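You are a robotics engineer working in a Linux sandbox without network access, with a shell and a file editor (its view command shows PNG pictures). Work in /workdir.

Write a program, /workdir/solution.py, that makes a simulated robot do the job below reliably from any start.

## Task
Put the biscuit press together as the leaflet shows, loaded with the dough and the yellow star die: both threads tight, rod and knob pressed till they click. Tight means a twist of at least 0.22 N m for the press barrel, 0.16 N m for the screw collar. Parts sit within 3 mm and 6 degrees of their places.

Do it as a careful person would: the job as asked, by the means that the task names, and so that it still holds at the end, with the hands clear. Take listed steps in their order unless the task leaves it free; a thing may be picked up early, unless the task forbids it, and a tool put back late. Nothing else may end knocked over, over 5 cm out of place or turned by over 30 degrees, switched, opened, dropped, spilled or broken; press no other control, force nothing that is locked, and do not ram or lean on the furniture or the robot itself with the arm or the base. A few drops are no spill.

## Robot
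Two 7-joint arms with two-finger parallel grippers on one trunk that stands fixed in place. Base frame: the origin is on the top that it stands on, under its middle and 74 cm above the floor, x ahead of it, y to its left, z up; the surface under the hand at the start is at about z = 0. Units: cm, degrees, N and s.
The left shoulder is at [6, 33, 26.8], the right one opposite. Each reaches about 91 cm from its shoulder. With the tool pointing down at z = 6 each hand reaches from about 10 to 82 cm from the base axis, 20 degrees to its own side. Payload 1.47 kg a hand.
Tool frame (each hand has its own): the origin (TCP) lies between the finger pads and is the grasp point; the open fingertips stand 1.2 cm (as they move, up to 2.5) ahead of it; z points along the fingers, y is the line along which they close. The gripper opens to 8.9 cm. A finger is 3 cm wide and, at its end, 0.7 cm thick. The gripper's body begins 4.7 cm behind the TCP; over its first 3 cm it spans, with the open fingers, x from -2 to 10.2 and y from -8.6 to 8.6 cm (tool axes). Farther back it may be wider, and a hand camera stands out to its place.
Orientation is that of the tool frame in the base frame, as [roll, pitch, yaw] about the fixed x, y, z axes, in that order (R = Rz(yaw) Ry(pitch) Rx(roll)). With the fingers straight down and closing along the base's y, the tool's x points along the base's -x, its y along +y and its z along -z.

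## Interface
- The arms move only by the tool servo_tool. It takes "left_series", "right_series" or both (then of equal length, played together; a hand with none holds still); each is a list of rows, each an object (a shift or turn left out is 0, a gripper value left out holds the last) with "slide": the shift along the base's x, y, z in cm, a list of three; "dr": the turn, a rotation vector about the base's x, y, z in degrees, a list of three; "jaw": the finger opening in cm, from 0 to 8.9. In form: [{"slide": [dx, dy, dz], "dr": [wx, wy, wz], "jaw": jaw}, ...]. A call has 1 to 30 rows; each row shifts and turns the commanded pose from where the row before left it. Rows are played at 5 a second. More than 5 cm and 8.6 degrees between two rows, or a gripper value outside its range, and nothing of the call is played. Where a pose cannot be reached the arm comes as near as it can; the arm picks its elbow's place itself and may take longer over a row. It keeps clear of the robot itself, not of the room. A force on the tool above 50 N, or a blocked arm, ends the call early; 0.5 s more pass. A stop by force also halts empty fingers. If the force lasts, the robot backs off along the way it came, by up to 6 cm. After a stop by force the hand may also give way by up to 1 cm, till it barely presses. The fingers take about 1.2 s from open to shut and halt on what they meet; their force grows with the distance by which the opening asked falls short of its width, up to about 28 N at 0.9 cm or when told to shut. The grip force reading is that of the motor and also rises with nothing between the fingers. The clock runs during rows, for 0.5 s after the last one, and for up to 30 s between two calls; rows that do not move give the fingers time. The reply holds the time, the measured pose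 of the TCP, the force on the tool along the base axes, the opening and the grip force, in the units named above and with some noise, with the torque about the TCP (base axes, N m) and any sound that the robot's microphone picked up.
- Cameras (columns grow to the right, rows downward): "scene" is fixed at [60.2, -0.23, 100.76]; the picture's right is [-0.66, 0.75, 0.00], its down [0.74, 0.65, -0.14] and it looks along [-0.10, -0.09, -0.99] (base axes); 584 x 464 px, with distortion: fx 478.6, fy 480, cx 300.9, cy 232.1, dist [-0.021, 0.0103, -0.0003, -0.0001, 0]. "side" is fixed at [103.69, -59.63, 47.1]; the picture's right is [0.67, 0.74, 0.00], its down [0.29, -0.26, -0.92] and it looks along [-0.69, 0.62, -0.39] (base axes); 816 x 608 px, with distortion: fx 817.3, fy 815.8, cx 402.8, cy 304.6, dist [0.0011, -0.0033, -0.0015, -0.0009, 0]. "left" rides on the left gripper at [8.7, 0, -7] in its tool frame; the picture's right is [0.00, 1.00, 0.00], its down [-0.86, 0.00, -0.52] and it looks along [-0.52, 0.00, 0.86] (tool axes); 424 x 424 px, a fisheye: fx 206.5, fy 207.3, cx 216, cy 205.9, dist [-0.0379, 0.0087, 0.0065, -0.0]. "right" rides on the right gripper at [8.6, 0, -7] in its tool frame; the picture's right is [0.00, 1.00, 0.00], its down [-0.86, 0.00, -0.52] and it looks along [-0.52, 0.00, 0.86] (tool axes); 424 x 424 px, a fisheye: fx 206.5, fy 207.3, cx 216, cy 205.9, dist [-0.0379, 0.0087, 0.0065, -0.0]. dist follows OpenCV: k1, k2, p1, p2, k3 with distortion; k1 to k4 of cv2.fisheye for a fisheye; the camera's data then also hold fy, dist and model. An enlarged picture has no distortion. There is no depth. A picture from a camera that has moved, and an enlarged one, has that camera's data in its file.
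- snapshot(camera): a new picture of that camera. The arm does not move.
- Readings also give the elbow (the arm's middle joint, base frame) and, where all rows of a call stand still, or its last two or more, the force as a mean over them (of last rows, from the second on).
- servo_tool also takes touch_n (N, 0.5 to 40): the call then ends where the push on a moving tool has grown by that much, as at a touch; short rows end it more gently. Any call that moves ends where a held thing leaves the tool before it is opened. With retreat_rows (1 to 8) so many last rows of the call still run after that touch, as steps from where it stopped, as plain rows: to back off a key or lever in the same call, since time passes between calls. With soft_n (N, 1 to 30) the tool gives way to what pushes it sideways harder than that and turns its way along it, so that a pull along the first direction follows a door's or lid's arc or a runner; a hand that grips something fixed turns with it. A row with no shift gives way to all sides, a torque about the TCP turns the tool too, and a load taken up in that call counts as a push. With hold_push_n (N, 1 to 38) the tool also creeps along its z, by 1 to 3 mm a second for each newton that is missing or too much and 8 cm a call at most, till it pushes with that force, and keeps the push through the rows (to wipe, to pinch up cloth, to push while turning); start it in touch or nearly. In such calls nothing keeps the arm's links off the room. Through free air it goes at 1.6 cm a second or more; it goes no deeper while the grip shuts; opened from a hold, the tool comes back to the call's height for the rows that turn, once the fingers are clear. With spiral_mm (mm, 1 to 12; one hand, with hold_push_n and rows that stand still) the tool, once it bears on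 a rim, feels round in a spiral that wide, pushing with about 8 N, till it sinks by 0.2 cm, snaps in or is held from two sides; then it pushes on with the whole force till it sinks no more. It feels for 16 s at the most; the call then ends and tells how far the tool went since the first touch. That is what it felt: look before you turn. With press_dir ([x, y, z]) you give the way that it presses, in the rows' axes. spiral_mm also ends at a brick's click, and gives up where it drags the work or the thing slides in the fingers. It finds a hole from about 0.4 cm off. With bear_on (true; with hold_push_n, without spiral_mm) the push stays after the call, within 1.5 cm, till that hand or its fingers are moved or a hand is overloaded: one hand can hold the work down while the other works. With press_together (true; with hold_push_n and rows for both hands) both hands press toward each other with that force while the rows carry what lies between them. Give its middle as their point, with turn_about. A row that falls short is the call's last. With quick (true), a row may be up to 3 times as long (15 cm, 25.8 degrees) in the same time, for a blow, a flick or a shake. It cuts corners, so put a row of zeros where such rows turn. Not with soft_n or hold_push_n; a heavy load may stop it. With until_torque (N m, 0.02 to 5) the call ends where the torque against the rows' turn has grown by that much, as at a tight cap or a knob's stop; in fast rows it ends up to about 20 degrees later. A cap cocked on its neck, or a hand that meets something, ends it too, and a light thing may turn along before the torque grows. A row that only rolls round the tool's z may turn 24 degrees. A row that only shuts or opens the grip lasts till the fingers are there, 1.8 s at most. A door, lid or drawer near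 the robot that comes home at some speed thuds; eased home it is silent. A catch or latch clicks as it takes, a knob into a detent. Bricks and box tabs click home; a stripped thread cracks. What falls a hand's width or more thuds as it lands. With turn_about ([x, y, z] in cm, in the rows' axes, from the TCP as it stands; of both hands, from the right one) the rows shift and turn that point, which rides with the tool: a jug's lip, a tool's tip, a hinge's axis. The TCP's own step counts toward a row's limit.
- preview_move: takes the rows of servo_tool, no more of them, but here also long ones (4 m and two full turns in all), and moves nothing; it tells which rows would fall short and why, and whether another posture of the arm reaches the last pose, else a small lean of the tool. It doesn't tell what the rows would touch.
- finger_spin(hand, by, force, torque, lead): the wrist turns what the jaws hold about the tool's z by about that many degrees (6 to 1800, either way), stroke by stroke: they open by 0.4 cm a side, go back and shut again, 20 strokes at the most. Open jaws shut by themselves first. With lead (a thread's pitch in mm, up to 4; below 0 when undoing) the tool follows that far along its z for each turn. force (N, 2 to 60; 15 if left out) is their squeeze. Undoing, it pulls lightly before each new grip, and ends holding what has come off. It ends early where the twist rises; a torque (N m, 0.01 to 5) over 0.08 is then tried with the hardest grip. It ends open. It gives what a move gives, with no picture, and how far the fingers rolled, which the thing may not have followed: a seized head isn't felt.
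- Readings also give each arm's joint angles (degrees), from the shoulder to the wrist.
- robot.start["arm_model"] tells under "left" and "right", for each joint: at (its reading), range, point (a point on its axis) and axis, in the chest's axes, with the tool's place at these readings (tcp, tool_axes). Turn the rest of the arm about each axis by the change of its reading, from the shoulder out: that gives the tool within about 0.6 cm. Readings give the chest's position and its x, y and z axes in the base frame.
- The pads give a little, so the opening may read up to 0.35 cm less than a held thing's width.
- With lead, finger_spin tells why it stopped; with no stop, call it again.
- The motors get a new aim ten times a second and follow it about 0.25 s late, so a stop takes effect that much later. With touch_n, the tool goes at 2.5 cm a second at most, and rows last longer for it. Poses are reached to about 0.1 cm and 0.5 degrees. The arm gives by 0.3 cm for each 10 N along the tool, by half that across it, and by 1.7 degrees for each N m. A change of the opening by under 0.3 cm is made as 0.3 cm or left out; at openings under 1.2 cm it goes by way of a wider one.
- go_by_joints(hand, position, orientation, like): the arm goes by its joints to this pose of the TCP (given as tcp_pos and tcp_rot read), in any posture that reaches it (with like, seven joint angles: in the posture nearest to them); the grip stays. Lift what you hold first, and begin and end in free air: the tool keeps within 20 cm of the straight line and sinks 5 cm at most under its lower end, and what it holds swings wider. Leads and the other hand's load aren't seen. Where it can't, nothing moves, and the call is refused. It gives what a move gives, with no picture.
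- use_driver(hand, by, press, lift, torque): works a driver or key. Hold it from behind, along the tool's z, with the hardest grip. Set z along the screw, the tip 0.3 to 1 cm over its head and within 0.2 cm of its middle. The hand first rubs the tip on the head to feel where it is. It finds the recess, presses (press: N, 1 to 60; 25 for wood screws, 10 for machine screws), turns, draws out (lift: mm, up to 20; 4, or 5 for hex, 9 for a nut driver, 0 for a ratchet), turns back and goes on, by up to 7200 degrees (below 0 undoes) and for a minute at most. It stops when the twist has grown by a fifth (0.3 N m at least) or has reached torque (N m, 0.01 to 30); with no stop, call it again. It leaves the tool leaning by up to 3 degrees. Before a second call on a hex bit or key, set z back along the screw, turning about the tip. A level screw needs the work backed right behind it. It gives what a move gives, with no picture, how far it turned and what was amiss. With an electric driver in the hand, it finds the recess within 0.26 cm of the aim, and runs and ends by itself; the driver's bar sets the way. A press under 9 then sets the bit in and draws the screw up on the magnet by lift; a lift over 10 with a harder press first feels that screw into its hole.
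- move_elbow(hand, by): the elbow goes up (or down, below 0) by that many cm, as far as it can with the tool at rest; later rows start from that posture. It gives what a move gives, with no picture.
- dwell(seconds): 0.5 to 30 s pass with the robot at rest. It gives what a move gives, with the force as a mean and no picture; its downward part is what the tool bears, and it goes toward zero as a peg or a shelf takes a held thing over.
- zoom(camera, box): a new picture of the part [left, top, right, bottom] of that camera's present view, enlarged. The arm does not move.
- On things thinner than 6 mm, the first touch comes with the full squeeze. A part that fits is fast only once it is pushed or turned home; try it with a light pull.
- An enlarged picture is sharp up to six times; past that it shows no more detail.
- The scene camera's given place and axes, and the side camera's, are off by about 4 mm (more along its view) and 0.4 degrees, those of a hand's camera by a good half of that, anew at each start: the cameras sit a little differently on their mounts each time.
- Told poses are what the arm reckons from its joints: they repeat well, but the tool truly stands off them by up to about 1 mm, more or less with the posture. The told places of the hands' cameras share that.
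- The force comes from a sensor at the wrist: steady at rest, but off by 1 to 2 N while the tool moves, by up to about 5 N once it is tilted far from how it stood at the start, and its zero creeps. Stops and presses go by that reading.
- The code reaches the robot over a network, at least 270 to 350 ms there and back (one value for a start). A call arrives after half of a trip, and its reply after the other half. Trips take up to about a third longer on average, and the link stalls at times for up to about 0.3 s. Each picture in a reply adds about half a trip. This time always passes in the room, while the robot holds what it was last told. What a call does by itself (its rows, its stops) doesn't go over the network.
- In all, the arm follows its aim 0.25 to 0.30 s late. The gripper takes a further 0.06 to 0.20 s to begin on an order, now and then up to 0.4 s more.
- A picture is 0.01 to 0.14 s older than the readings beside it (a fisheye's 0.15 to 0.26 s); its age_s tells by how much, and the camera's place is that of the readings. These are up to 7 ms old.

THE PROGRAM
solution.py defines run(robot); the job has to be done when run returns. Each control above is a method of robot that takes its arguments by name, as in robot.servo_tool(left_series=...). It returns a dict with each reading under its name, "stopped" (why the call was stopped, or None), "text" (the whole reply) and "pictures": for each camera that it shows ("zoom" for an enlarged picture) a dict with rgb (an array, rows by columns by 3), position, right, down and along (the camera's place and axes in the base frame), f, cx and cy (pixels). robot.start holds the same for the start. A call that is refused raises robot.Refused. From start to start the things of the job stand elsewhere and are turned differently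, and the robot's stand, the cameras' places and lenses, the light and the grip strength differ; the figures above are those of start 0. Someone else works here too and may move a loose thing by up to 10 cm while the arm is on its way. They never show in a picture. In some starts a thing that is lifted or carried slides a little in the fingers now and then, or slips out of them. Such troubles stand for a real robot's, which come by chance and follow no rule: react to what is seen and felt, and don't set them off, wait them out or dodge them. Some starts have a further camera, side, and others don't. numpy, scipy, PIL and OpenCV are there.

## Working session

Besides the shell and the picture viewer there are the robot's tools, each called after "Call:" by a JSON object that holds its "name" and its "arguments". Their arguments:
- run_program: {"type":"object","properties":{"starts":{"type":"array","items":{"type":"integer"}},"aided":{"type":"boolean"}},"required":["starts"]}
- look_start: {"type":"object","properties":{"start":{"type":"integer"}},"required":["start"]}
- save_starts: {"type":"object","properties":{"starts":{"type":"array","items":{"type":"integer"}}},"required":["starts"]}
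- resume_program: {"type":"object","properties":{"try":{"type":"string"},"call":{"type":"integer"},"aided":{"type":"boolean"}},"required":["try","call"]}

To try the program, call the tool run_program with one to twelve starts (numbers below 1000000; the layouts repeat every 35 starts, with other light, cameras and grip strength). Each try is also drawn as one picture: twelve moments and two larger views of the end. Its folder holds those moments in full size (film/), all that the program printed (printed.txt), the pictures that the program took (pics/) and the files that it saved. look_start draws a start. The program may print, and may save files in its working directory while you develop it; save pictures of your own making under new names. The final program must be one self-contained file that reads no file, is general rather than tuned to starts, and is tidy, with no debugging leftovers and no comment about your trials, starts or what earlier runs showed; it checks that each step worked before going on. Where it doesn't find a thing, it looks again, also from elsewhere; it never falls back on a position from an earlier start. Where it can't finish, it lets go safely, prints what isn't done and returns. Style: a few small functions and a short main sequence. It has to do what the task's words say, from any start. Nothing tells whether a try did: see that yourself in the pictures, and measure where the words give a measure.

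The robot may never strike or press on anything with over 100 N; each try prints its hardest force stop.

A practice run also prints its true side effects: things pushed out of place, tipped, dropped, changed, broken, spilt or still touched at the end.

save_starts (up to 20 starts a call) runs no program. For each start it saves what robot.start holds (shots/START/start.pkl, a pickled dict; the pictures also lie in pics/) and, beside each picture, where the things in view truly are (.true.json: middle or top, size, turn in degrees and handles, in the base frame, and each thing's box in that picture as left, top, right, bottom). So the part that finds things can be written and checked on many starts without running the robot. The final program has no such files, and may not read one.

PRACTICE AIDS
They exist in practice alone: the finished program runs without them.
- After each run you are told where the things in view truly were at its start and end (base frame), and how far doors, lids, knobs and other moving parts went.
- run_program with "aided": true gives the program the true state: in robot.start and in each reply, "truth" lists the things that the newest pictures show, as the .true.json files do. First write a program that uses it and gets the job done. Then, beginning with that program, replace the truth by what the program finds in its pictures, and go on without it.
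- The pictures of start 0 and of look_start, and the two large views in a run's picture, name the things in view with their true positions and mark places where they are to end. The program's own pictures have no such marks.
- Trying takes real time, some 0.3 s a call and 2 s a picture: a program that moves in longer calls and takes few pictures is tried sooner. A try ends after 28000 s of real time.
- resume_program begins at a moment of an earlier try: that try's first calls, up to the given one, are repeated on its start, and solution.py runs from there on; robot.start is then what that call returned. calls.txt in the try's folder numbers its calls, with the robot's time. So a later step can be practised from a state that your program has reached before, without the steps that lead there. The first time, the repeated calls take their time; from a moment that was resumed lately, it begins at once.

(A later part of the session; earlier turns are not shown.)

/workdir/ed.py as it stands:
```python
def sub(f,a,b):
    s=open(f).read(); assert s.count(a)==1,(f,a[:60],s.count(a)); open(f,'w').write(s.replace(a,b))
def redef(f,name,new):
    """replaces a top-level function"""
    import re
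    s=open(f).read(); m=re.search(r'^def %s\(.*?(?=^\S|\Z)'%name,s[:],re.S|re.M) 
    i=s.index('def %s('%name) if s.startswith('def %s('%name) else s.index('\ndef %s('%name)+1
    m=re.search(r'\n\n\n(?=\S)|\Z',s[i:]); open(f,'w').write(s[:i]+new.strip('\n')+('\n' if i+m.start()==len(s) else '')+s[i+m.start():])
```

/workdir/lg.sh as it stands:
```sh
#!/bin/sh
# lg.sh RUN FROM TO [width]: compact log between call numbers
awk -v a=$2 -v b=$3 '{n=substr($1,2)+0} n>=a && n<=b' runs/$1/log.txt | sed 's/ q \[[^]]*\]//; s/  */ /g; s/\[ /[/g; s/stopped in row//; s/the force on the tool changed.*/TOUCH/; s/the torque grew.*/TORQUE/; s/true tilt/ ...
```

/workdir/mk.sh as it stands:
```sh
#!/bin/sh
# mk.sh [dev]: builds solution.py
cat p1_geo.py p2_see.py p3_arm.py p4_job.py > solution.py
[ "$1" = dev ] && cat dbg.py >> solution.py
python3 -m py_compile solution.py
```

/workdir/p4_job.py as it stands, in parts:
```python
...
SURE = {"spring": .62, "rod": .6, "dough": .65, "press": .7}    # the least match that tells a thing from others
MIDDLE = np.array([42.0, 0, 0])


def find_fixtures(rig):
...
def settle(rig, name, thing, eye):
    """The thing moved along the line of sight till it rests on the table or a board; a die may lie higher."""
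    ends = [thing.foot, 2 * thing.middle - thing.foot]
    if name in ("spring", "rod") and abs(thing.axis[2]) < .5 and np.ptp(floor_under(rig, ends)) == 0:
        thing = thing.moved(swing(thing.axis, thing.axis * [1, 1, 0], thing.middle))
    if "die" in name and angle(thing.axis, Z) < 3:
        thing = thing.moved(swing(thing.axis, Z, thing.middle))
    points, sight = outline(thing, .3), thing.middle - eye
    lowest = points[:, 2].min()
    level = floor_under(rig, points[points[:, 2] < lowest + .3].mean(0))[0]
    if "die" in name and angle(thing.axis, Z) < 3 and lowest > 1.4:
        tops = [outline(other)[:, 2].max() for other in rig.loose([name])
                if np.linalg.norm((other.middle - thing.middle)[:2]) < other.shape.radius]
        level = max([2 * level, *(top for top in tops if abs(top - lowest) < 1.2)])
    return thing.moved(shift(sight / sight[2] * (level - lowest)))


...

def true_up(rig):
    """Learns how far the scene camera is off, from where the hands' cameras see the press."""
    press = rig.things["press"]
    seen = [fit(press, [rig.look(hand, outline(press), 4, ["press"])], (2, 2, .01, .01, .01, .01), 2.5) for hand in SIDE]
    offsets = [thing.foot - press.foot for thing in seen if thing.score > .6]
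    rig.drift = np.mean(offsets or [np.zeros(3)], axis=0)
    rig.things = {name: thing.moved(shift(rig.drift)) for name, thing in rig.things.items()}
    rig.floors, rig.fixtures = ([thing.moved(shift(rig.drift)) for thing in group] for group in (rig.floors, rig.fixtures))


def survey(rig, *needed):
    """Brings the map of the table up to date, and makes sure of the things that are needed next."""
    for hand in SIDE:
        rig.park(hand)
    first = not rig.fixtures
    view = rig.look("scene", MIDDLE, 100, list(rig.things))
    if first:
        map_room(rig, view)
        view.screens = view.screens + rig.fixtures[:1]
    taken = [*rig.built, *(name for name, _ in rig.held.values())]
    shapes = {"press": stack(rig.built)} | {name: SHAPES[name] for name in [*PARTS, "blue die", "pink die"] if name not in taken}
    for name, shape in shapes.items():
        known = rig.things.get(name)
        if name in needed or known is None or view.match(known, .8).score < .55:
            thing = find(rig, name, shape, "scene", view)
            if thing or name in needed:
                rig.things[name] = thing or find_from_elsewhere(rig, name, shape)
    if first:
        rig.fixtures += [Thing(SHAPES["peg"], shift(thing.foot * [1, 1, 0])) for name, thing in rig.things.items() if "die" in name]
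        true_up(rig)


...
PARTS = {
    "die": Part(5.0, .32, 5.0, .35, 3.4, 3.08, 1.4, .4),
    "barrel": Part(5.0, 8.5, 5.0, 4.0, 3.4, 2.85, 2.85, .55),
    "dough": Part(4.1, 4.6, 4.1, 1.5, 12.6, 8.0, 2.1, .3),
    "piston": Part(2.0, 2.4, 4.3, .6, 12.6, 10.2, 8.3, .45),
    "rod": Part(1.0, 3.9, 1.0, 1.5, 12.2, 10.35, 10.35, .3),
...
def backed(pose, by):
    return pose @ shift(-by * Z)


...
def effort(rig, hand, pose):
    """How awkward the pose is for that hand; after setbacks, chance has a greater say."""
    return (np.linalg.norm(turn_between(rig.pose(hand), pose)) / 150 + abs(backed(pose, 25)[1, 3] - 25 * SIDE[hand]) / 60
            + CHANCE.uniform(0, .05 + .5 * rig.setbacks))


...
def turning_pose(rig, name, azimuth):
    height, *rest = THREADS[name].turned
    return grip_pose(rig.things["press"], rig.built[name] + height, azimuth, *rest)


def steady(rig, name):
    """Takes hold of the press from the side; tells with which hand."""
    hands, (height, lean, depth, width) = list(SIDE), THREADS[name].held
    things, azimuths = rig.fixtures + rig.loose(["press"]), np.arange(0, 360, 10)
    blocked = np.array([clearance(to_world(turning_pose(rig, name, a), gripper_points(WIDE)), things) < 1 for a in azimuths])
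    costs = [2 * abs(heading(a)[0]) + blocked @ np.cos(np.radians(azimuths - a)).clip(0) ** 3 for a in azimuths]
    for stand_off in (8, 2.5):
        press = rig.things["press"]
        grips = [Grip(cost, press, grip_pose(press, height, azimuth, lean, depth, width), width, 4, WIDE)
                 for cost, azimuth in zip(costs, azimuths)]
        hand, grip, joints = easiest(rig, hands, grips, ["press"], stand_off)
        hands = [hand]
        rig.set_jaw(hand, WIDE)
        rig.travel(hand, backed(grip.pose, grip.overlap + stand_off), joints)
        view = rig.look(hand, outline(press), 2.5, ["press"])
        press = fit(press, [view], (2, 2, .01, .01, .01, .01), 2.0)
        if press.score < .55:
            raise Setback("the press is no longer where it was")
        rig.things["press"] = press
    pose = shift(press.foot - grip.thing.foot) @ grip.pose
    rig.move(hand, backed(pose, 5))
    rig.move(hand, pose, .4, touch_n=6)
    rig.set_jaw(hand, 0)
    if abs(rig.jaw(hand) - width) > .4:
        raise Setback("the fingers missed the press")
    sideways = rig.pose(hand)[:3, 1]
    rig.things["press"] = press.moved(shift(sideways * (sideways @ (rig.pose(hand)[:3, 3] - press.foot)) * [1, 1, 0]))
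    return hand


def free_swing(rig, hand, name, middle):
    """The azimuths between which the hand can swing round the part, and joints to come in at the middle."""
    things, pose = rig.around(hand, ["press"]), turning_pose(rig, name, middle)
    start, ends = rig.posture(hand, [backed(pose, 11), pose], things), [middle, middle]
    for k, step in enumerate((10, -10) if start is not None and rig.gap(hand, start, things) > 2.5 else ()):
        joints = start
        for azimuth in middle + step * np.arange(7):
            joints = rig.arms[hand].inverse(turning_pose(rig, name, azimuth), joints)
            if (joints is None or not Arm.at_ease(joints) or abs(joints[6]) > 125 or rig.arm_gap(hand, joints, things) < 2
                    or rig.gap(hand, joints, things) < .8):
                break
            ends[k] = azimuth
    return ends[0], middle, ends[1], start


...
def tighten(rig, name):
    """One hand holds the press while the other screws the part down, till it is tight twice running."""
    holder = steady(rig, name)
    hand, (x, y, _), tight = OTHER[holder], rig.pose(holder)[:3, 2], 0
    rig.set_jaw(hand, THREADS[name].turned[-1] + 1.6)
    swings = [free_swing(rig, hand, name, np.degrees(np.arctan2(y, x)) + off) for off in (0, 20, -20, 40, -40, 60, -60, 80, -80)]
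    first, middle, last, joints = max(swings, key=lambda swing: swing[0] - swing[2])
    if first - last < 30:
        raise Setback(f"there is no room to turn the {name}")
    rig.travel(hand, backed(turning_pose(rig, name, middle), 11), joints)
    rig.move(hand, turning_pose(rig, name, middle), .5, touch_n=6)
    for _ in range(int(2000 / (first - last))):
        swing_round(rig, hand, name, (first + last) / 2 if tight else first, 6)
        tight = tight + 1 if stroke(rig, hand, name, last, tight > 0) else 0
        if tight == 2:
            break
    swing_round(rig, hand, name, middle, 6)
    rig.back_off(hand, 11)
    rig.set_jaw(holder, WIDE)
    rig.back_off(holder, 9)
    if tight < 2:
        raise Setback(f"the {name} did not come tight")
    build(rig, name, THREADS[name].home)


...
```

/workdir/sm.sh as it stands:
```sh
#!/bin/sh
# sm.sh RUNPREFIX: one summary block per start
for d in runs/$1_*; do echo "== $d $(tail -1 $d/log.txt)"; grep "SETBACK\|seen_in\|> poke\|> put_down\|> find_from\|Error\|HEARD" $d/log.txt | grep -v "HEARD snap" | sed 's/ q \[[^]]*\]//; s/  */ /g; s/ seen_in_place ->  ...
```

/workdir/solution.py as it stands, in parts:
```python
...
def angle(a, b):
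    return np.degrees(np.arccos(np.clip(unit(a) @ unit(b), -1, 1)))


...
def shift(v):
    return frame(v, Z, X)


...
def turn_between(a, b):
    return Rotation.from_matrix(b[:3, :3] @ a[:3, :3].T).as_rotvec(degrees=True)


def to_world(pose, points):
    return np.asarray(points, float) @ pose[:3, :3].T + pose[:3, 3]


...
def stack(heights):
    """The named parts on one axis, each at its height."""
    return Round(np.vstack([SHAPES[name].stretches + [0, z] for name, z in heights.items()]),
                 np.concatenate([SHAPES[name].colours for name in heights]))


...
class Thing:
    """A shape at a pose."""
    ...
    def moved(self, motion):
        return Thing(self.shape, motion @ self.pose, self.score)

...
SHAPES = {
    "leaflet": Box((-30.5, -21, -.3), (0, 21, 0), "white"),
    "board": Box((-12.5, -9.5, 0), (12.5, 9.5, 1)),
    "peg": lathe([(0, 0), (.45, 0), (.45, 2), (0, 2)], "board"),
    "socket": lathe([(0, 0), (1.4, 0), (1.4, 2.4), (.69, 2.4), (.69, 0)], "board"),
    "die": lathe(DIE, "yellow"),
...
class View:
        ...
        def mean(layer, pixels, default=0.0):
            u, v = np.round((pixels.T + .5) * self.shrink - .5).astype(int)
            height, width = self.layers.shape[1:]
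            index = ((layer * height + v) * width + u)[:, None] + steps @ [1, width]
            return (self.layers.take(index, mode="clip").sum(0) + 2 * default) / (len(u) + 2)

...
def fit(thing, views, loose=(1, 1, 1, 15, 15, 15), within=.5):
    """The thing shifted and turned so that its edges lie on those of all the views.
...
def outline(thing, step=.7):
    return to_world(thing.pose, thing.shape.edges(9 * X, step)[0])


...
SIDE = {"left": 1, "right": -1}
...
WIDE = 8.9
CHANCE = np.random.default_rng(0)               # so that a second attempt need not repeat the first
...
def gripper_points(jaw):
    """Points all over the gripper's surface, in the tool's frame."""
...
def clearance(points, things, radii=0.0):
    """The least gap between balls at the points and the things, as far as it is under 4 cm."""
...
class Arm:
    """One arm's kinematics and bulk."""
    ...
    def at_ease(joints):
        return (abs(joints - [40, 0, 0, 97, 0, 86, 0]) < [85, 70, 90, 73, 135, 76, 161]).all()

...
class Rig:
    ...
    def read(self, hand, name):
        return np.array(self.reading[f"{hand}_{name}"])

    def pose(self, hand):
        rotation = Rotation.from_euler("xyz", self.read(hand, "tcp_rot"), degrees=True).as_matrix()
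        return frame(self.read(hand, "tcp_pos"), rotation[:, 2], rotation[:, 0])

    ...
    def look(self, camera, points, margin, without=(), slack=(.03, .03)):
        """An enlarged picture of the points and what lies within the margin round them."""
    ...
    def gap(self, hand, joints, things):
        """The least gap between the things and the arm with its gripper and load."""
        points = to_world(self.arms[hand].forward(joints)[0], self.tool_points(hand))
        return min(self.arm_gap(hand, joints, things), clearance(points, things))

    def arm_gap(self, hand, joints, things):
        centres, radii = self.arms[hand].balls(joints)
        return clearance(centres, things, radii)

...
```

```bash
cd /workdir && cat > /tmp/c.py <<'E'
from ed import *
f='p4_job.py'
sub(f,'''angle(thing.axis, Z) < 3 and lowest > 1.4:''','''angle(thing.axis, Z) < 8 and lowest > 1.4:''')
redef(f,'true_up','''
def true_up(rig):
    """Learns how far the scene camera is off, from where the hands' cameras see the press."""
    press = rig.things["press"]
    seen = [fit(press, [rig.look(hand, outline(press), 4, ["press"])], SLIDING, 2.5) for hand in SIDE]
    offsets = [thing.foot - press.foot for thing in seen if thing.score > .6]
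    rig.drift = np.mean(offsets or [np.zeros(3)], axis=0)
    rig.things = {name: thing.moved(shift(rig.drift)) for name, thing in rig.things.items()}
    rig.floors = [thing.moved(shift(rig.drift)) for thing in rig.floors]
    rig.fixtures = [thing.moved(shift(rig.drift)) for thing in rig.fixtures]
''')
sub(f,'''MIDDLE = np.array([42.0, 0, 0])
''','''MIDDLE = np.array([42.0, 0, 0])
SLIDING = (2, 2, .01, .01, .01, .01)            # how loosely a thing is fitted that can only have slid on the table
''')
s=open(f).read(); s=s.replace('(2, 2, .01, .01, .01, .01), 2.0','SLIDING, 2.0').replace('["press"])], (2, 2, .01, .01, .01, .01)','["press"])], SLIDING'); open(f,'w').write(s)
sub(f,'''    shapes = {"press": stack(rig.built)} | {name: SHAPES[name] for name in [*PARTS, "blue die", "pink die"] if name not in taken}
    for name, shape in shapes.items():
''','''    shapes = {name: SHAPES[name] for name in [*PARTS, "blue die", "pink die"] if name not in taken}
    for name, shape in {"press": stack(rig.built), **shapes}.items():
''')
sub(f,'''        rig.fixtures += [Thing(SHAPES["peg"], shift(thing.foot * [1, 1, 0])) for name, thing in rig.things.items() if "die" in name]
''','''        dies = [thing for name, thing in rig.things.items() if "die" in name]
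        rig.fixtures += [Thing(SHAPES["peg"], shift(die.foot * [1, 1, 0])) for die in dies]
''')
sub(f,'''    return (np.linalg.norm(turn_between(rig.pose(hand), pose)) / 150 + abs(backed(pose, 25)[1, 3] - 25 * SIDE[hand]) / 60
            + CHANCE.uniform(0, .05 + .5 * rig.setbacks))
''','''    turning, across = turn_between(rig.pose(hand), pose), backed(pose, 25)[1, 3] - 25 * SIDE[hand]
    return np.linalg.norm(turning) / 150 + abs(across) / 60 + CHANCE.uniform(0, .05 + .5 * rig.setbacks)
''')
sub(f,'''    blocked = np.array([clearance(to_world(turning_pose(rig, name, a), gripper_points(WIDE)), things) < 1 for a in azimuths])
''','''    gaps = [clearance(to_world(turning_pose(rig, name, a), gripper_points(WIDE)), things) for a in azimuths]
    blocked = np.less(gaps, 1)
''')
sub(f,'''            if (joints is None or not Arm.at_ease(joints) or abs(joints[6]) > 125 or rig.arm_gap(hand, joints, things) < 2
                    or rig.gap(hand, joints, things) < .8):
''','''            if (joints is None or not Arm.at_ease(joints) or abs(joints[6]) > 125
                    or rig.arm_gap(hand, joints, things) < 2 or rig.gap(hand, joints, things) < .8):
''')
sub(f,'''    swings = [free_swing(rig, hand, name, np.degrees(np.arctan2(y, x)) + off) for off in (0, 20, -20, 40, -40, 60, -60, 80, -80)]
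''','''    opposite = np.degrees(np.arctan2(y, x))
    swings = [free_swing(rig, hand, name, opposite + off) for off in sorted(range(-80, 81, 20), key=abs)]
''')
E
python3 - < /tmp/c.py; sh mk.sh;  awk 'length>120 {print FILENAME": "FNR": "length}' solution.py; grep -n SLIDING solution.py; cp solution.py sol_v1.py
```

```text
813:SLIDING = (2, 2, .01, .01, .01, .01)            # how loosely a thing is fitted that can only have slid on the table
900:    seen = [fit(press, [rig.look(hand, outline(press), 4, ["press"])], SLIDING, 2.5) for hand in SIDE]
1182:        views, loose = [rig.look(hand, points, 1.5, ["press"])], SLIDING
1366:        press = fit(press, [view], SLIDING, 2.0)
```

```bash
cd /workdir && sh mk.sh dev && df -h /workdir | tail -1
```

```text
/dev/vda        252G  2.3G   79G   3% /
```

Call:
{"name": "run_program", "arguments": {"starts": [71,74,83,84,106,109], "aided": true}}

```text
start 71: the program ran to its end; ended at 1116 s after 553 calls; force stops 0; side effects: none; picture: runs/033_start71/film.png
truly, at the start (base frame, cm): press foot ring middle [47.7, -0.2, 1.7], turned 116.0 degrees; star die middle [53.5, -21.6, 2.4], turned 97.0 degrees; chilled dough log middle [43.3, -15.7, 4.1], turned 35.0 degrees; piston middle [34.7, 10.4, 2.4], turned 125.0 degrees; long spring middle [34.5, 33.7, 1.0], turned -173.0 degrees; press barrel middle [48.5, -30.4, 3.5], turned 175.0 degrees; plunger rod middle [36.1, 26.4, 6.3], turned 94.0 degrees; screw collar middle [52.4, 15.4, 2.3], turned -100.0 degrees; palm knob middle [52.7, 33.3, 1.6], turned 96.0 degrees; biscuit press leaflet middle [18.7, 5.4, 13.3], turned 89.0 degrees; plunger board middle [44.4, 22.0, 1.7], turned 94.0 degrees; flower die middle [56.7, -15.2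, 2.4], turned 97.0 degrees; die board middle [49.0, -22.2, 1.0], turned 97.0 degrees; heart die middle [58.2, -27.1, 2.4], turned 97.0 degrees
truly, at the end (base frame, cm): press foot ring middle [47.6, 0.3, 1.7], turned 112.0 degrees; star die middle [47.6, 0.2, 1.8], turned 44.0 degrees; chilled dough log middle [47.4, 0.3, 5.2], turned 84.0 degrees; piston middle [47.6, 0.3, 10.1], turned 84.0 degrees; long spring middle [47.5, 0.4, 16.5], turned 44.0 degrees; press barrel middle [47.6, 0.3, 7.4], turned -27.0 degrees; plunger rod middle [47.6, 0.3, 15.6], turned 60.0 degrees; screw collar middle [47.6, 0.3, 12.5], turned 45.0 degrees; palm knob middle [47.6, 0.3, 21.2], turned 63.0 degrees; plunger board middle [44.4, 22.0, 1.7], turned 94.0 degrees; die board middle [49.0, -22.2, 1.0], turned 97.0 degrees; heart die middle [58.2, -27.1, 2.4], turned 97.0 degrees; biscuit press leaflet middle [18.7, 5.4, 13.3], turned 89.0 degrees; flower die middle [56.7, -15.2, 2.4], turned 97.0 degrees
The press is together.

start 74: the program ran to its end; ended at 1270 s after 651 calls; force stops 0; side effects: none; picture: runs/033_start74/film.png
truly, at the start (base frame, cm): press foot ring middle [45.1, -1.7, 1.7], turned 108.0 degrees; star die middle [49.7, -25.7, 2.4], turned 81.0 degrees; chilled dough log middle [38.3, -9.3, 2.0], turned 169.0 degrees; piston middle [58.7, 18.4, 2.8], turned -4.0 degrees; long spring middle [58.3, 9.9, 1.0], turned 3.0 degrees; press barrel middle [47.5, -18.1, 3.5], turned 159.0 degrees; plunger rod middle [38.6, 27.9, 6.3], turned 90.0 degrees; screw collar middle [47.2, 15.3, 2.3], turned -93.0 degrees; palm knob middle [46.7, 30.2, 2.6], turned 136.0 degrees; biscuit press leaflet middle [18.8, -4.4, 13.3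], turned 94.0 degrees; plunger board middle [46.5, 22.9, 1.7], turned 90.0 degrees; flower die middle [54.6, -20.4, 2.4], turned 81.0 degrees; die board middle [45.2, -25.0, 1.0], turned 81.0 degrees; heart die middle [52.7, -32.3, 2.4], turned 81.0 degrees
truly, at the end (base frame, cm): press foot ring middle [45.3, -1.4, 1.7], turned 103.0 degrees; star die middle [45.4, -1.4, 1.8], turned 14.0 degrees; chilled dough log middle [45.2, -1.4, 5.2], turned 64.0 degrees; piston middle [45.3, -1.5, 10.1], turned -36.0 degrees; long spring middle [45.3, -1.4, 16.5], turned -73.0 degrees; press barrel middle [45.3, -1.4, 7.4], turned -53.0 degrees; plunger rod middle [45.3, -1.5, 15.6], turned 52.0 degrees; screw collar middle [45.3, -1.4, 12.5], turned 93.0 degrees; palm knob middle [45.3, -1.5, 21.2], turned 101.0 degrees; heart die middle [52.7, -32.3, 2.4], turned 81.0 degrees; die board middle [45.2, -25.0, 1.0], turned 81.0 degrees; plunger board middle [46.5, 22.9, 1.7], turned 90.0 degrees; flower die middle [54.6, -20.4, 2.4], turned 81.0 degrees; biscuit press leaflet middle [18.8, -4.4, 13.3], turned 94.0 degrees
Setback: the collar is no longer where it was.
The press is together.

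start 83: the program ran to its end; ended at 1102 s after 546 calls; force stops 0; side effects: none; picture: runs/033_start83/film.png
truly, at the start (base frame, cm): press foot ring middle [48.1, 1.1, 1.7], turned 76.0 degrees; star die middle [49.4, -21.6, 2.4], turned 96.0 degrees; chilled dough log middle [39.2, -21.9, 4.1], turned 146.0 degrees; piston middle [56.6, 17.6, 2.8], turned 36.0 degrees; long spring middle [32.8, 28.8, 2.8], turned 128.0 degrees; press barrel middle [41.7, -31.5, 3.5], turned 62.0 degrees; plunger rod middle [38.5, 25.8, 6.3], turned 93.0 degrees; screw collar middle [47.1, 14.5, 2.3], turned -132.0 degrees; palm knob middle [60.0, 27.0, 1.6], turned 51.0 degrees; flower die middle [52.8, -15.2, 2.4], turned 96.0 degrees; die board middle [45.0, -22.0, 1.0], turned 96.0 degrees; heart die middle [54.0, -27.1, 2.4], turned 96.0 degrees; biscuit press leaflet middle [20.1, -1.0, 13.3], turned 89.0 degrees; plunger board middle [46.7, 21.2, 1.7], turned 93.0 degrees
truly, at the end (base frame, cm): press foot ring middle [49.1, 1.8, 1.7], turned 73.0 degrees; star die middle [49.1, 1.8, 1.8], turned 98.0 degrees; chilled dough log middle [49.1, 1.9, 5.2], turned 172.0 degrees; piston middle [49.1, 1.7, 10.1], turned -3.0 degrees; long spring middle [49.1, 1.8, 16.5], turned 91.0 degrees; press barrel middle [49.1, 1.8, 7.4], turned -27.0 degrees; plunger rod middle [49.1, 1.7, 15.6], turned 56.0 degrees; screw collar middle [49.1, 1.8, 12.5], turned 13.0 degrees; palm knob middle [49.1, 1.7, 21.2], turned 21.0 degrees; die board middle [45.0, -22.0, 1.0], turned 96.0 degrees; heart die middle [54.0, -27.1, 2.4], turned 96.0 degrees; plunger board middle [46.6, 21.5, 1.7], turned 92.0 degrees; flower die middle [52.8, -15.2, 2.4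], turned 96.0 degrees
truly, parts that move: bakery box right front ear turns from 90 (shut) to 0 (open) degrees: -0 at the start, -0 to -0 on the way, -0 at the end; bakery box left front ear turns from 90 (shut) to 0 (open) degrees: -0 at the start, -0 to -0 on the way, -0 at the end; bakery box front wall turns from 90 (shut) to 0 (open) degrees: 0 at the start, 0 to 0 on the way, 0 at the end
The press is together.

start 84: the program ran to its end; ended at 1250 s after 628 calls; force stops 0; side effects: none; picture: runs/033_start84/film.png
truly, at the start (base frame, cm): press foot ring middle [43.2, -1.1, 1.7], turned 68.0 degrees; star die middle [53.6, -22.9, 2.4], turned 94.0 degrees; chilled dough log middle [49.6, -14.2, 4.1], turned -79.0 degrees; piston middle [51.9, 16.3, 2.8], turned 69.0 degrees; long spring middle [37.2, 33.1, 1.0], turned 0.0 degrees; press barrel middle [38.0, -19.4, 3.5], turned -11.0 degrees; plunger rod middle [37.5, 24.8, 6.3], turned 87.0 degrees; screw collar middle [42.7, 16.4, 2.3], turned 97.0 degrees; palm knob middle [48.6, 27.4, 2.6], turned 149.0 degrees; flower die middle [57.2, -16.7, 2.4], turned 94.0 degrees; die board middle [49.1, -23.2, 1.0], turned 94.0 degrees; biscuit press leaflet middle [19.6, -1.4, 13.3], turned 89.0 degrees; plunger board middle [45.2, 19.4, 1.7], turned 87.0 degrees; heart die middle [58.0, -28.6, 2.4], turned 94.0 degrees
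truly, at the end (base frame, cm): press foot ring middle [43.7, -0.8, 1.7], turned 66.0 degrees; star die middle [43.8, -0.7, 1.8], turned 20.0 degrees; chilled dough log middle [43.8, -0.9, 5.2], turned -43.0 degrees; piston middle [43.8, -0.8, 10.1], turned 37.0 degrees; long spring middle [43.7, -0.8, 16.5], turned -124.0 degrees; press barrel middle [43.7, -0.8, 7.4], turned 46.0 degrees; plunger rod middle [43.8, -0.8, 15.6], turned 49.0 degrees; screw collar middle [43.7, -0.8, 12.5], turned -115.0 degrees; palm knob middle [43.8, -0.8, 21.2], turned 53.0 degrees; die board middle [49.1, -23.2, 1.0], turned 94.0 degrees; plunger board middle [45.2, 19.5, 1.7], turned 87.0 degrees; heart die middle [58.0, -28.6, 2.4], turned 94.0 degrees; flower die middle [57.2, -16.7, 2.4], turned 94.0 degrees
Setback: the barrel slipped from the fingers.
Setback: the knob is no longer where it was.
The press is together.

start 106: the program ran to its end; ended at 1264 s after 632 calls; force stops 0; side effects: none; picture: runs/033_start106/film.png
truly, at the start (base frame, cm): press foot ring middle [47.7, -0.2, 1.7], turned 116.0 degrees; star die middle [53.5, -21.6, 2.4], turned 97.0 degrees; chilled dough log middle [43.3, -15.7, 4.1], turned 35.0 degrees; piston middle [34.7, 10.4, 2.4], turned 125.0 degrees; long spring middle [34.5, 33.7, 1.0], turned -173.0 degrees; press barrel middle [48.5, -30.4, 3.5], turned 175.0 degrees; plunger rod middle [36.1, 26.4, 6.3], turned 94.0 degrees; screw collar middle [52.4, 15.4, 2.3], turned -100.0 degrees; palm knob middle [52.7, 33.3, 1.6], turned 96.0 degrees; flower die middle [56.7, -15.2, 2.4], turned 97.0 degrees; plunger board middle [44.4, 22.0, 1.7], turned 94.0 degrees; die board middle [49.0, -22.2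, 1.0], turned 97.0 degrees; biscuit press leaflet middle [18.7, 5.4, 13.3], turned 89.0 degrees; heart die middle [58.2, -27.1, 2.4], turned 97.0 degrees
truly, at the end (base frame, cm): press foot ring middle [47.7, -0.2, 1.7], turned 114.0 degrees; star die middle [47.7, -0.3, 1.8], turned 67.0 degrees; chilled dough log middle [47.5, -0.1, 5.2], turned 87.0 degrees; piston middle [47.6, -0.3, 10.1], turned 154.0 degrees; long spring middle [47.8, -0.2, 16.5], turned 39.0 degrees; press barrel middle [47.7, -0.2, 7.4], turned -25.0 degrees; plunger rod middle [47.6, -0.3, 15.6], turned 60.0 degrees; screw collar middle [47.7, -0.2, 12.5], turned 43.0 degrees; palm knob middle [47.6, -0.3, 21.2], turned 62.0 degrees; plunger board middle [44.4, 21.9, 1.7], turned 94.0 degrees; die board middle [49.0, -22.2, 1.0], turned 97.0 degrees; heart die middle [58.2, -27.1, 2.4], turned 97.0 degrees; biscuit press leaflet middle [18.7, 5.4, 13.3], turned 89.0 degrees; flower die middle [56.7, -15.2, 2.4], turned 97.0 degrees
The press is together.

start 109: the program ran to its end; ended at 347 s after 225 calls; force stops 0; side effects: none; picture: runs/033_start109/film.png
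truly, at the start (base frame, cm): press foot ring middle [45.1, -1.7, 1.7], turned 108.0 degrees; star die middle [49.7, -25.7, 2.4], turned 81.0 degrees; chilled dough log middle [38.3, -9.3, 2.0], turned 169.0 degrees; piston middle [58.7, 18.4, 2.8], turned -4.0 degrees; long spring middle [58.3, 9.8, 1.0], turned 3.0 degrees; press barrel middle [47.5, -18.1, 3.5], turned 159.0 degrees; plunger rod middle [38.6, 27.9, 6.3], turned 90.0 degrees; screw collar middle [47.2, 15.3, 2.3], turned -93.0 degrees; palm knob middle [46.7, 30.2, 2.6], turned 136.0 degrees; flower die middle [54.6, -20.5, 2.4], turned 81.0 degrees; die board middle [45.2, -25.0, 1.0], turned 81.0 degrees; plunger board middle [46.6, 22.9, 1.7], turned 90.0 degrees; biscuit press leaflet middle [18.8, -4.4, 13.3], turned 94.0 degrees; heart die middle [52.7, -32.3, 2.4], turned 81.0 degrees
truly, at the end (base frame, cm): press foot ring middle [49.6, 1.4, 1.7], turned 108.0 degrees; star die middle [41.3, -3.7, 2.5], turned -178.0 degrees; chilled dough log middle [38.3, -9.3, 2.0], turned 169.0 degrees; piston middle [58.7, 18.4, 2.8], turned -4.0 degrees; long spring middle [58.3, 9.8, 1.0], turned 3.0 degrees; press barrel middle [47.3, -17.6, 3.5], turned 111.0 degrees; plunger rod middle [38.6, 27.9, 6.3], turned 90.0 degrees; screw collar middle [47.2, 15.3, 2.3], turned -93.0 degrees; palm knob middle [46.7, 30.2, 2.6], turned 136.0 degrees; heart die middle [52.7, -32.3, 2.4], turned 81.0 degrees; die board middle [45.2, -25.0, 1.0], turned 81.0 degrees; plunger board middle [46.6, 22.9, 1.7], turned 90.0 degrees; flower die middle [54.6, -20.5, 2.4], turned 81.0 degrees; biscuit press leaflet middle [19.1, -4.7, 13.3], turned 95.0 degrees
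Setback: the die slipped from the fingers.
Setback: the fingers missed the die.
Setback: the die slipped from the fingers.
Setback: the die is not seen in its place.
Setback: the die is no longer where it was.
Setback: the die is no longer where it was.
Setback: the die is no longer where it was.
Setback: the die is no longer where it was.
Setback: the die is no longer where it was.
Not done: die, barrel, dough, piston, rod, collar, spring, knob.
```

```bash
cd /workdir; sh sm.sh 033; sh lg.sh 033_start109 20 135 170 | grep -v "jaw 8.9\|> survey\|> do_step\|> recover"
```

```text
== runs/033_start106 [632] cpu 54.807920397
[52] .61 z1.35,0.2;[101] .79 z3.03,0.3;[265] .78 z2.25,0.4;[302] .70 z1.57,1.8;[340] .86 z8.3,1.4;[375] .68 z10.2,1.1;[414] .92 z11.93,0.4;[525] .93 z11.21,0.4;[531] > find_from_elsewhere ['spring'];[583] .75 z13.41,3.5;[631] .85 z19.76,0.7;
== runs/033_start109 [225] cpu 42.924790937
[34] SETBACK in line_up the die slipped from the fingers;[54] SETBACK in pick_up the fingers missed the die;[82] SETBACK in line_up the die slipped from the fingers;[92] > find_from_elsewhere ['press'];[107] .08 z1.77,1.1;[111] .08 z1.88,3.5;[115] .07 z1.84,3.8;[115] SETBACK in check the die is not seen in its place;[122] > find_from_elsewhere ['die'];[137] SETBACK in pick_up the die is no longer where it was;[148] > find_from_elsewhere ['die'];[158] SETBACK in pick_up the die is no longer where it was;[168] > find_from_elsewhere ['die'];[180] SETBACK in pick_up the die is no longer where it was;[191] > find_from_elsewhere ['die'];[200] SETBACK in pick_up the die is no longer where it was;[209] > find_from_elsewhere ['die'];[219] SETBACK in pick_up the die is no longer where it was;
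== runs/033_start71 [553] cpu 53.471683115
[51] .64 z1.36,0.2;[100] .77 z2.95,0.2;[204] .78 z2.27,0.4;[241] .76 z2.09,1.4;[278] .84 z8.24,0.8;[313] .70 z10.08,0.2;[352] .91 z11.88,0.4;[452] .92 z11.25,0.5;[458] > find_from_elsewhere ['spring'];[508] .82 z13.61,3.5;[552] .87 z19.63,0.3;
== runs/033_start74 [651] cpu 55.680346058
[51] .71 z1.42,0.4;[100] .78 z3.01,0.1;[211] .82 z2.27,0.3;[260] .74 z1.95,2.1;[294] .75 z8.29,1.0;[333] .62 z10.11,0.7;[347] SETBACK in pick_up the collar is no longer where it was;[391] .90 z11.85,0.7;[395] > find_from_elsewhere ['press'];[543] .92 z11.22,0.2;[547] > find_from_elsewhere ['press'];[602] .90 z13.86,0.6;[650] .86 z19.69,0.5;
== runs/033_start83 [546] cpu 47.984348169
[52] .61 z1.4,0.2;[100] .78 z2.99,0.3;[205] .77 z2.24,0.2;[244] .71 z1.69,0.8;[279] .80 z8.24,1.2;[311] .71 z10.17,1.3;[347] .90 z11.89,0.5;[457] .93 z11.25,0.3;[496] .92 z13.73,3.3;[545] .85 z19.71,0.4;
== runs/033_start84 [628] cpu 52.737152342
[51] .70 z1.4,0.6;[66] SETBACK in hand_over the barrel slipped from the fingers;[119] .81 z2.93,1.0;[232] .72 z2.2,0.3;[266] .74 z2.01,2.5;[300] .59 z8.24,1.0;[332] .70 z10.15,3.4;[368] .88 z11.87,0.8;[507] .89 z11.17,0.6;[560] .91 z13.76,7.5;[560] > poke ['right', 'spring'];[568] .91 z13.69,0.5;[578] SETBACK in pick_up the knob is no longer where it was;[627] .86 z19.67,0.9;
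[20] fit press sc 0.89 foot [45.28 -1.29 0. ] tilt 0.0 err [0.18 0.41 0. ] tt 0 ['020_right']
[20] > pick_up ['die']
[21] t26 R jaw 7.6 [34.98 -38.02 31.99] F [0.2 0. -0.1] Mz 0.0 op 7.6 0.0 
[22] t29 R joints [49.77 -25.41 17.95] F [-0.1 0. -0.1] Mz 0.0 op 7.6 0.1 
[23] rec die sc 0.90 foot [49.78 -25.9 2.17] tilt 0.0 err [0.08 -0.2 0.12] tt 0 ['023_right']
[24] t31 R joints [49.77 -25.99 8.93] F [0. -0.1 -0.3] Mz 0.0 op 7.6 0.0 
[25] rec die sc 0.91 foot [49.82 -25.85 2.31] tilt 0.2 err [0.12 -0.15 0.26] tt 0 ['023_right', '025_right']
[26] t33 R joints [49.82 -25.96 7.94] F [0.1 0. -0.1] Mz 0.01 op 7.6 0.0 
[27] t36 R 9 rows [49.83 -26.12 4.65] F [0.1 0.2 -0.1] Mz 0.0 op 7.6 0.1 
[28] t38 R jaw 0.0 [49.82 -26.13 4.65] F [0. 0.2 0.2] Mz 0.0 op 4.88 27.5 
[30] t43 R 10 rows [49.81 -26.1 13.69] F [0.1 0.1 -0.2] Mz 0.0 op 4.88 27.2 
[30] > put_in ['right', 'die']
[30] > line_up ['right', 'die']
[32] t47 L joints [45.34 15.15 19.02] F [-0.1 0.3 0.5] Mz 0.01 op 8.88 0.0 
[33] t48 R joints [49.8 -26.15 16.17] F [0.2 -0.1 -0.4] Mz 0.0 op 4.88 27.4 
[34] REFUSED go_by_joints the die slipped from the fingers {'position': array([45.1, -1.5, 16.2]), 'like': array([38.9, 10.3, 0. , 115.7, 0. , 54. , 3.8])}
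[34] SETBACK in line_up the die slipped from the fingers
[37] t56 R jaw 2.0 [47.47 -6.92 16.26] F [0.1 0. -0.2] Mz 0.0 op 2.0 0.0 
[38] t58 L joints [34.96 38.05 32.04] F [0. 0.2 0.2] Mz 0.0 op 8.88 0.0 
[39] t61 R joints [35.05 -37.96 32.02] F [0. -0.3 -0.3] Mz 0.0 op 2.0 0.0 
[41] rec press sc 0.94 foot [45.2 -1.45 -0.02] tilt 0.0 err [0.1 0.25 -0.02] tt 0 ['041_scene']
[42] rec die sc 0.91 foot [53.34 -9.63 1.42] tilt 0.0 err [0.24 0.67 1.37] tt 180 ['042_scene']
[43] rec spring sc 0.19 foot [11.42 27.61 0.57] tilt 0.0 err [-46.88 17.81 2.37] tt 90 ['043_scene']
[44] rec spring sc 0.20 foot [11.59 27.73 0.4 ] tilt 0.0 err [-46.71 17.93 2.2 ] tt 90 ['044_scene']
[45] rec spring sc 0.20 foot [11.67 27.72 0.51] tilt 0.0 err [-46.63 17.92 2.31] tt 90 ['045_scene']
[45] > pick_up ['die']
[46] t69 R jaw 7.6 [34.98 -38.01 32.03] F [0.2 -0.1 -0.3] Mz 0.01 op 7.6 0.0 
[47] t72 R joints [53.21 -10.1 15.92] F [0.2 -0.1 -0.2] Mz 0.01 op 7.6 0.0 
[48] rec die sc 0.91 foot [53.4 -10.18 0.93] tilt 0.0 err [0.3 0.12 0.88] tt 180 ['048_right']
[49] t75 R joints [53.11 -10.44 6.93] F [0.1 -0.1 -0.4] Mz -0.01 op 7.6 0.1 
[50] rec die sc 0.91 foot [53.28 -10.34 0.41] tilt 3.2 err [0.2 -0.04 0.36] tt 180 ['048_right', '050_right']
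[51] t77 R joints [53.47 -10.42 6.06] F [0.1 -0.1 -0.1] Mz 0.0 op 7.6 0.1 
[52] t80 R 9 rows [53.26 -10.46 2.74] F [0.1 0. -0.2] Mz 0.0 op 7.6 0.1 
[53] t82 R jaw 0.0 [53.61 -10.44 3.22] F [0.1 -0.1 -0.6] Mz 0.01 op 0.0 22.9 STOP  2  the held thing left the tool; the commanded pose is now the measured one 
[54] SETBACK in pick_up the fingers missed the die
[57] t89 R jaw 2.0 [53.63 -10.44 3.26] F [0.1 0. -0.1] Mz 0.0 op 2.0 0.1 
[58] t94 R 11 rows [54.05 -10.4 13.24] F [0. 0.1 -0.8] Mz 0.0 op 2.0 0.1 
[59] t95 R joints [54.08 -10.44 16.08] F [0.1 -0.3 -1.2] Mz 0.0 op 2.0 0.1 
[60] t97 R joints [34.96 -38.01 32.04] F [-0.4 0.2 -0.7] Mz 0.0 op 2.0 0.0 
[62] rec press sc 0.94 foot [45.2 -1.45 -0.02] tilt 0.0 err [0.1 0.25 -0.02] tt 0 ['062_scene']
[63] rec die sc 0.90 foot [52.13 -8.22 1.42] tilt 0.0 err [0.33 0.58 1.37] tt 180 ['063_scene']
[64] rec spring sc 0.19 foot [11.47 27.67 0.5 ] tilt 0.0 err [-46.83 17.87 2.3 ] tt 90 ['064_scene']
[65] rec spring sc 0.12 foot [11.11 36.99 0.55] tilt 0.0 err [-47.19 27.19 2.35] tt 90 ['065_scene']
[66] rec spring sc 0.12 foot [11.07 37.02 0.46] tilt 0.0 err [-47.23 27.22 2.26] tt 90 ['066_scene']
[66] > pick_up ['die']
[67] t104 R jaw 7.6 [34.97 -38. 32.02] F [0. 0.3 -0.5] Mz 0.0 op 7.56 0.0 
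[68] t106 R joints [47.15 -26.41 26.6 ] F [0.2 -0.2 -0.5] Mz 0.01 op 7.56 0.1 
[69] t109 R joints [51.95 -8.52 15.93] F [0.2 0.1 -0.5] Mz 0.01 op 7.56 0.1 
[70] rec die sc 0.89 foot [51.92 -9.14 1.1 ] tilt 0.0 err [0.12 -0.34 1.05] tt 180 ['070_right']
[71] t111 R joints [51.97 -8.77 6.94] F [0.1 -0.2 -0.5] Mz 0.02 op 7.56 0.1 
[72] rec die sc 0.90 foot [51.88 -8.93 0.54] tilt 2.4 err [0.08 -0.14 0.49] tt 180 ['070_right', '072_right']
[73] t114 R joints [51.9 -8.58 5.98] F [0.3 -0.1 -0.5] Mz 0.01 op 7.56 0.0 
[74] t116 R 9 rows [51.86 -8.61 2.53] F [0. 0. -0.4] Mz 0.02 op 7.56 0.2 
[75] t119 R jaw 0.0 [51.85 -8.6 2.56] F [0.2 -0.3 -0.2] Mz 0.01 op 4.92 26.6 
[77] t123 R 10 rows [51.89 -8.59 11.52] F [0. -0.1 -0.8] Mz 0.01 op 4.88 26.4 
[77] > put_in ['right', 'die']
[77] > line_up ['right', 'die']
[79] t127 L joints [45.29 15.09 18.98] F [0. 0.1 -0.1] Mz 0.0 op 8.88 0.0 
[80] t129 R joints [51.84 -8.72 16.09] F [-0.1 -0.1 -0.8] Mz 0.01 op 4.88 26.0 
[81] t131 R joints [45.21 -1.51 16.05] F [0.1 0.2 -0.6] Mz 0.01 op 4.88 26.3 
[82] REFUSED go_by_joints the die slipped from the fingers {'position': array([45.2, -1.5, 8. ]), 'like': array([38.9, 18.1, 0. , 120.1, 0. , 41.8, 3.8])}
[82] SETBACK in line_up the die slipped from the fingers
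[85] t138 R jaw 2.0 [45.19 -1.49 7.99] F [0.1 -0.2 -0.2] Mz 0.0 op 2.0 0.0 
[86] t143 R 11 rows [45.22 -1.53 17.99] F [0. 0. -0.4] Mz 0.0 op 2.0 0.1 
[87] t146 L joints [35.03 38.03 31.99] F [0.1 -0.3 0.3] Mz 0.0 op 8.88 0.0 
[88] t148 R joints [34.98 -37.97 32.02] F [0.2 -0.1 -0.4] Mz 0.0 op 2.0 0.1 
[90] rec press sc 0.13 foot [44.81 -0.21 0.04] tilt 0.0 err [-4.79 -1.61 0.04] tt 0 ['090_scene']
[91] rec press sc 0.68 foot [49.66 1.59 -0.01] tilt 0.0 err [0.06 0.19 -0.01] tt 0 ['091_scene']
[92] rec press sc 0.49 foot [47.37 15.59 0.4 ] tilt 0.0 err [-2.23 14.19 0.4 ] tt 0 ['092_scene']
[92] > find_from_elsewhere ['press']
[93] t152 L joints [41.92 34.02 31.98] F [0. 0.1 0.5] Mz 0.0 op 8.88 0.1 
[95] rec press sc 0.27 foot [47.86 1.9 -0.06] tilt 0.0 err [-1.74 0.5 -0.06] tt 0 ['095_left']
[96] t154 L joints [56.01 34.06 31.97] F [0.3 0.3 -0.2] Mz 0.01 op 8.88 0.1 
[98] rec press sc 0.32 foot [47.22 -2.77 0.07] tilt 0.0 err [-2.38 -4.17 0.07] tt 0 ['098_left']
[99] t158 L joints [56.04 12.08 31.99] F [0. 0.1 -0.2] Mz 0.01 op 8.88 0.0 
[101] rec press sc 0.21 foot [41.85 -4.35 -0.04] tilt 0.0 err [-7.75 -5.75 -0.04] tt 0 ['101_left']
[102] rec press sc 0.74 foot [49.61 1.3 -0.12] tilt 0.0 err [0.01 -0.1 -0.12] tt 0 ['102_left']
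[103] rec spring sc 0.39 foot [58.29 7.29 1.28] tilt 93.5 err [-0.23 0.27 0.11] tt 90 ['103_scene']
[104] rec spring sc 0.39 foot [58.29 7.29 1.28] tilt 93.5 err [-0.23 0.27 0.11] tt 90 ['104_scene']
[104] > check ['die']
[106] t165 L joints [49.81 17.97 19.02] F [0. 0.2 0.2] Mz 0.0 op 8.88 0.1 
[107] fit press sc 0.94 foot [49.41 1.23 -0.13] tilt 0.2 err [-0.2 -0.17 -0.13] tt 0 ['107_left']
[107] fit die sc 0.08 foot [49.43 1.25 1.64] tilt 1.2 err [8.13 4.94 -0.51] tt 90 ['107_left']
[107] seen_in_place -> sc 0.08 foot [0.03 0.02 1.77] tilt 1.1 0.1s
[108] t168 L joints [34.96 37.99 32.01] F [-0.1 -0.2 -0.1] Mz 0.01 op 8.88 0.1 
[110] t174 R joints [49.7 -15.37 19.06] F [0.3 -0.5 -0.3] Mz 0.03 op 8.88 0.1 
[111] fit press sc 0.93 foot [49.71 1.51 0.2 ] tilt 0.3 err [0.1 0.11 0.2 ] tt 0 ['111_right']
[111] fit die sc 0.08 foot [49.7 1.46 2.08] tilt 3.4 err [8.4 5.18 -0.07] tt 90 ['111_right']
[111] seen_in_place -> sc 0.08 foot [0. -0.04 1.88] tilt 3.5 0.2s
[112] t176 R joints [34.97 -38.03 31.98] F [-0.1 -0.1 -0.4] Mz 0.0 op 8.88 0.0 
[114] t181 L joints [49.82 17.92 19. ] F [0.3 0.3 0.8] Mz -0.03 op 8.88 0.0 
[115] fit press sc 0.95 foot [49.49 1.24 -0.11] tilt 0.2 err [-0.11 -0.16 -0.11] tt 0 ['115_left']
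[115] fit die sc 0.07 foot [49.46 1.28 1.73] tilt 3.9 err [8.17 4.95 -0.42] tt 90 ['115_left']
[115] seen_in_place -> sc 0.07 foot [-0.02 0.04 1.84] tilt 3.8 0.2s
[115] SETBACK in check the die is not seen in its place
[119] t189 L joints [34.94 37.99 31.93] F [-0.4 0.2 0.2] Mz 0.01 op 8.88 0.1 
[121] rec press sc 0.95 foot [49.65 1.59 -0.02] tilt 0.0 err [0.05 0.19 -0.02] tt 0 ['121_scene']
[122] rec die sc 0.36 foot [41.5 -4.05 2.8 ] tilt 20.0 err [0.29 -0.44 0.63] tt 90 ['122_scene']
[122] > find_from_elsewhere ['die']
[123] t192 L joints [42. 33.97 31.96] F [0.1 0. 0.4] Mz 0.0 op 8.88 0.0 
[125] t194 L joints [56. 34. 31.93] F [-0.1 -0.1 0.3] Mz 0.0 op 8.88 0.0 
[127] t197 L joints [56.02 12.15 32. ] F [0. 0.2 0.3] Mz 0.01 op 8.88 0.0 
[129] rec die sc 0.79 foot [41.37 -3.11 2.54] tilt 52.7 err [0.22 0.35 0.26] tt 90 ['129_left']
[130] rec spring sc 0.41 foot [59.02 7.36 1.16] tilt 91.3 err [0.51 0.35 0.1 ] tt 90 ['130_scene']
[131] rec spring sc 0.39 foot [59. 7.37 1.12] tilt 90.7 err [0.52 0.36 0.08] tt 90 ['131_scene']
[131] > pick_up ['die']
[132] t206 R jaw 7.6 [34.99 -38.01 31.99] F [0.3 -0.1 -0.5] Mz 0.0 op 7.6 0.1 
[133] t208 R joints [45.13 -24.95 27.61] F [0.1 -0.2 -0.2] Mz -0.01 op 7.6 0.1 
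[134] t210 R joints [49.1 -8.24 17.29] F [0.2 0. -0.3] Mz 0.01 op 7.6 0.0 
[135] rec die sc 0.83 foot [41.27 -3.71 2.4 ] tilt 33.5 err [0.15 0.05 0.19] tt 90 ['135_right']
```

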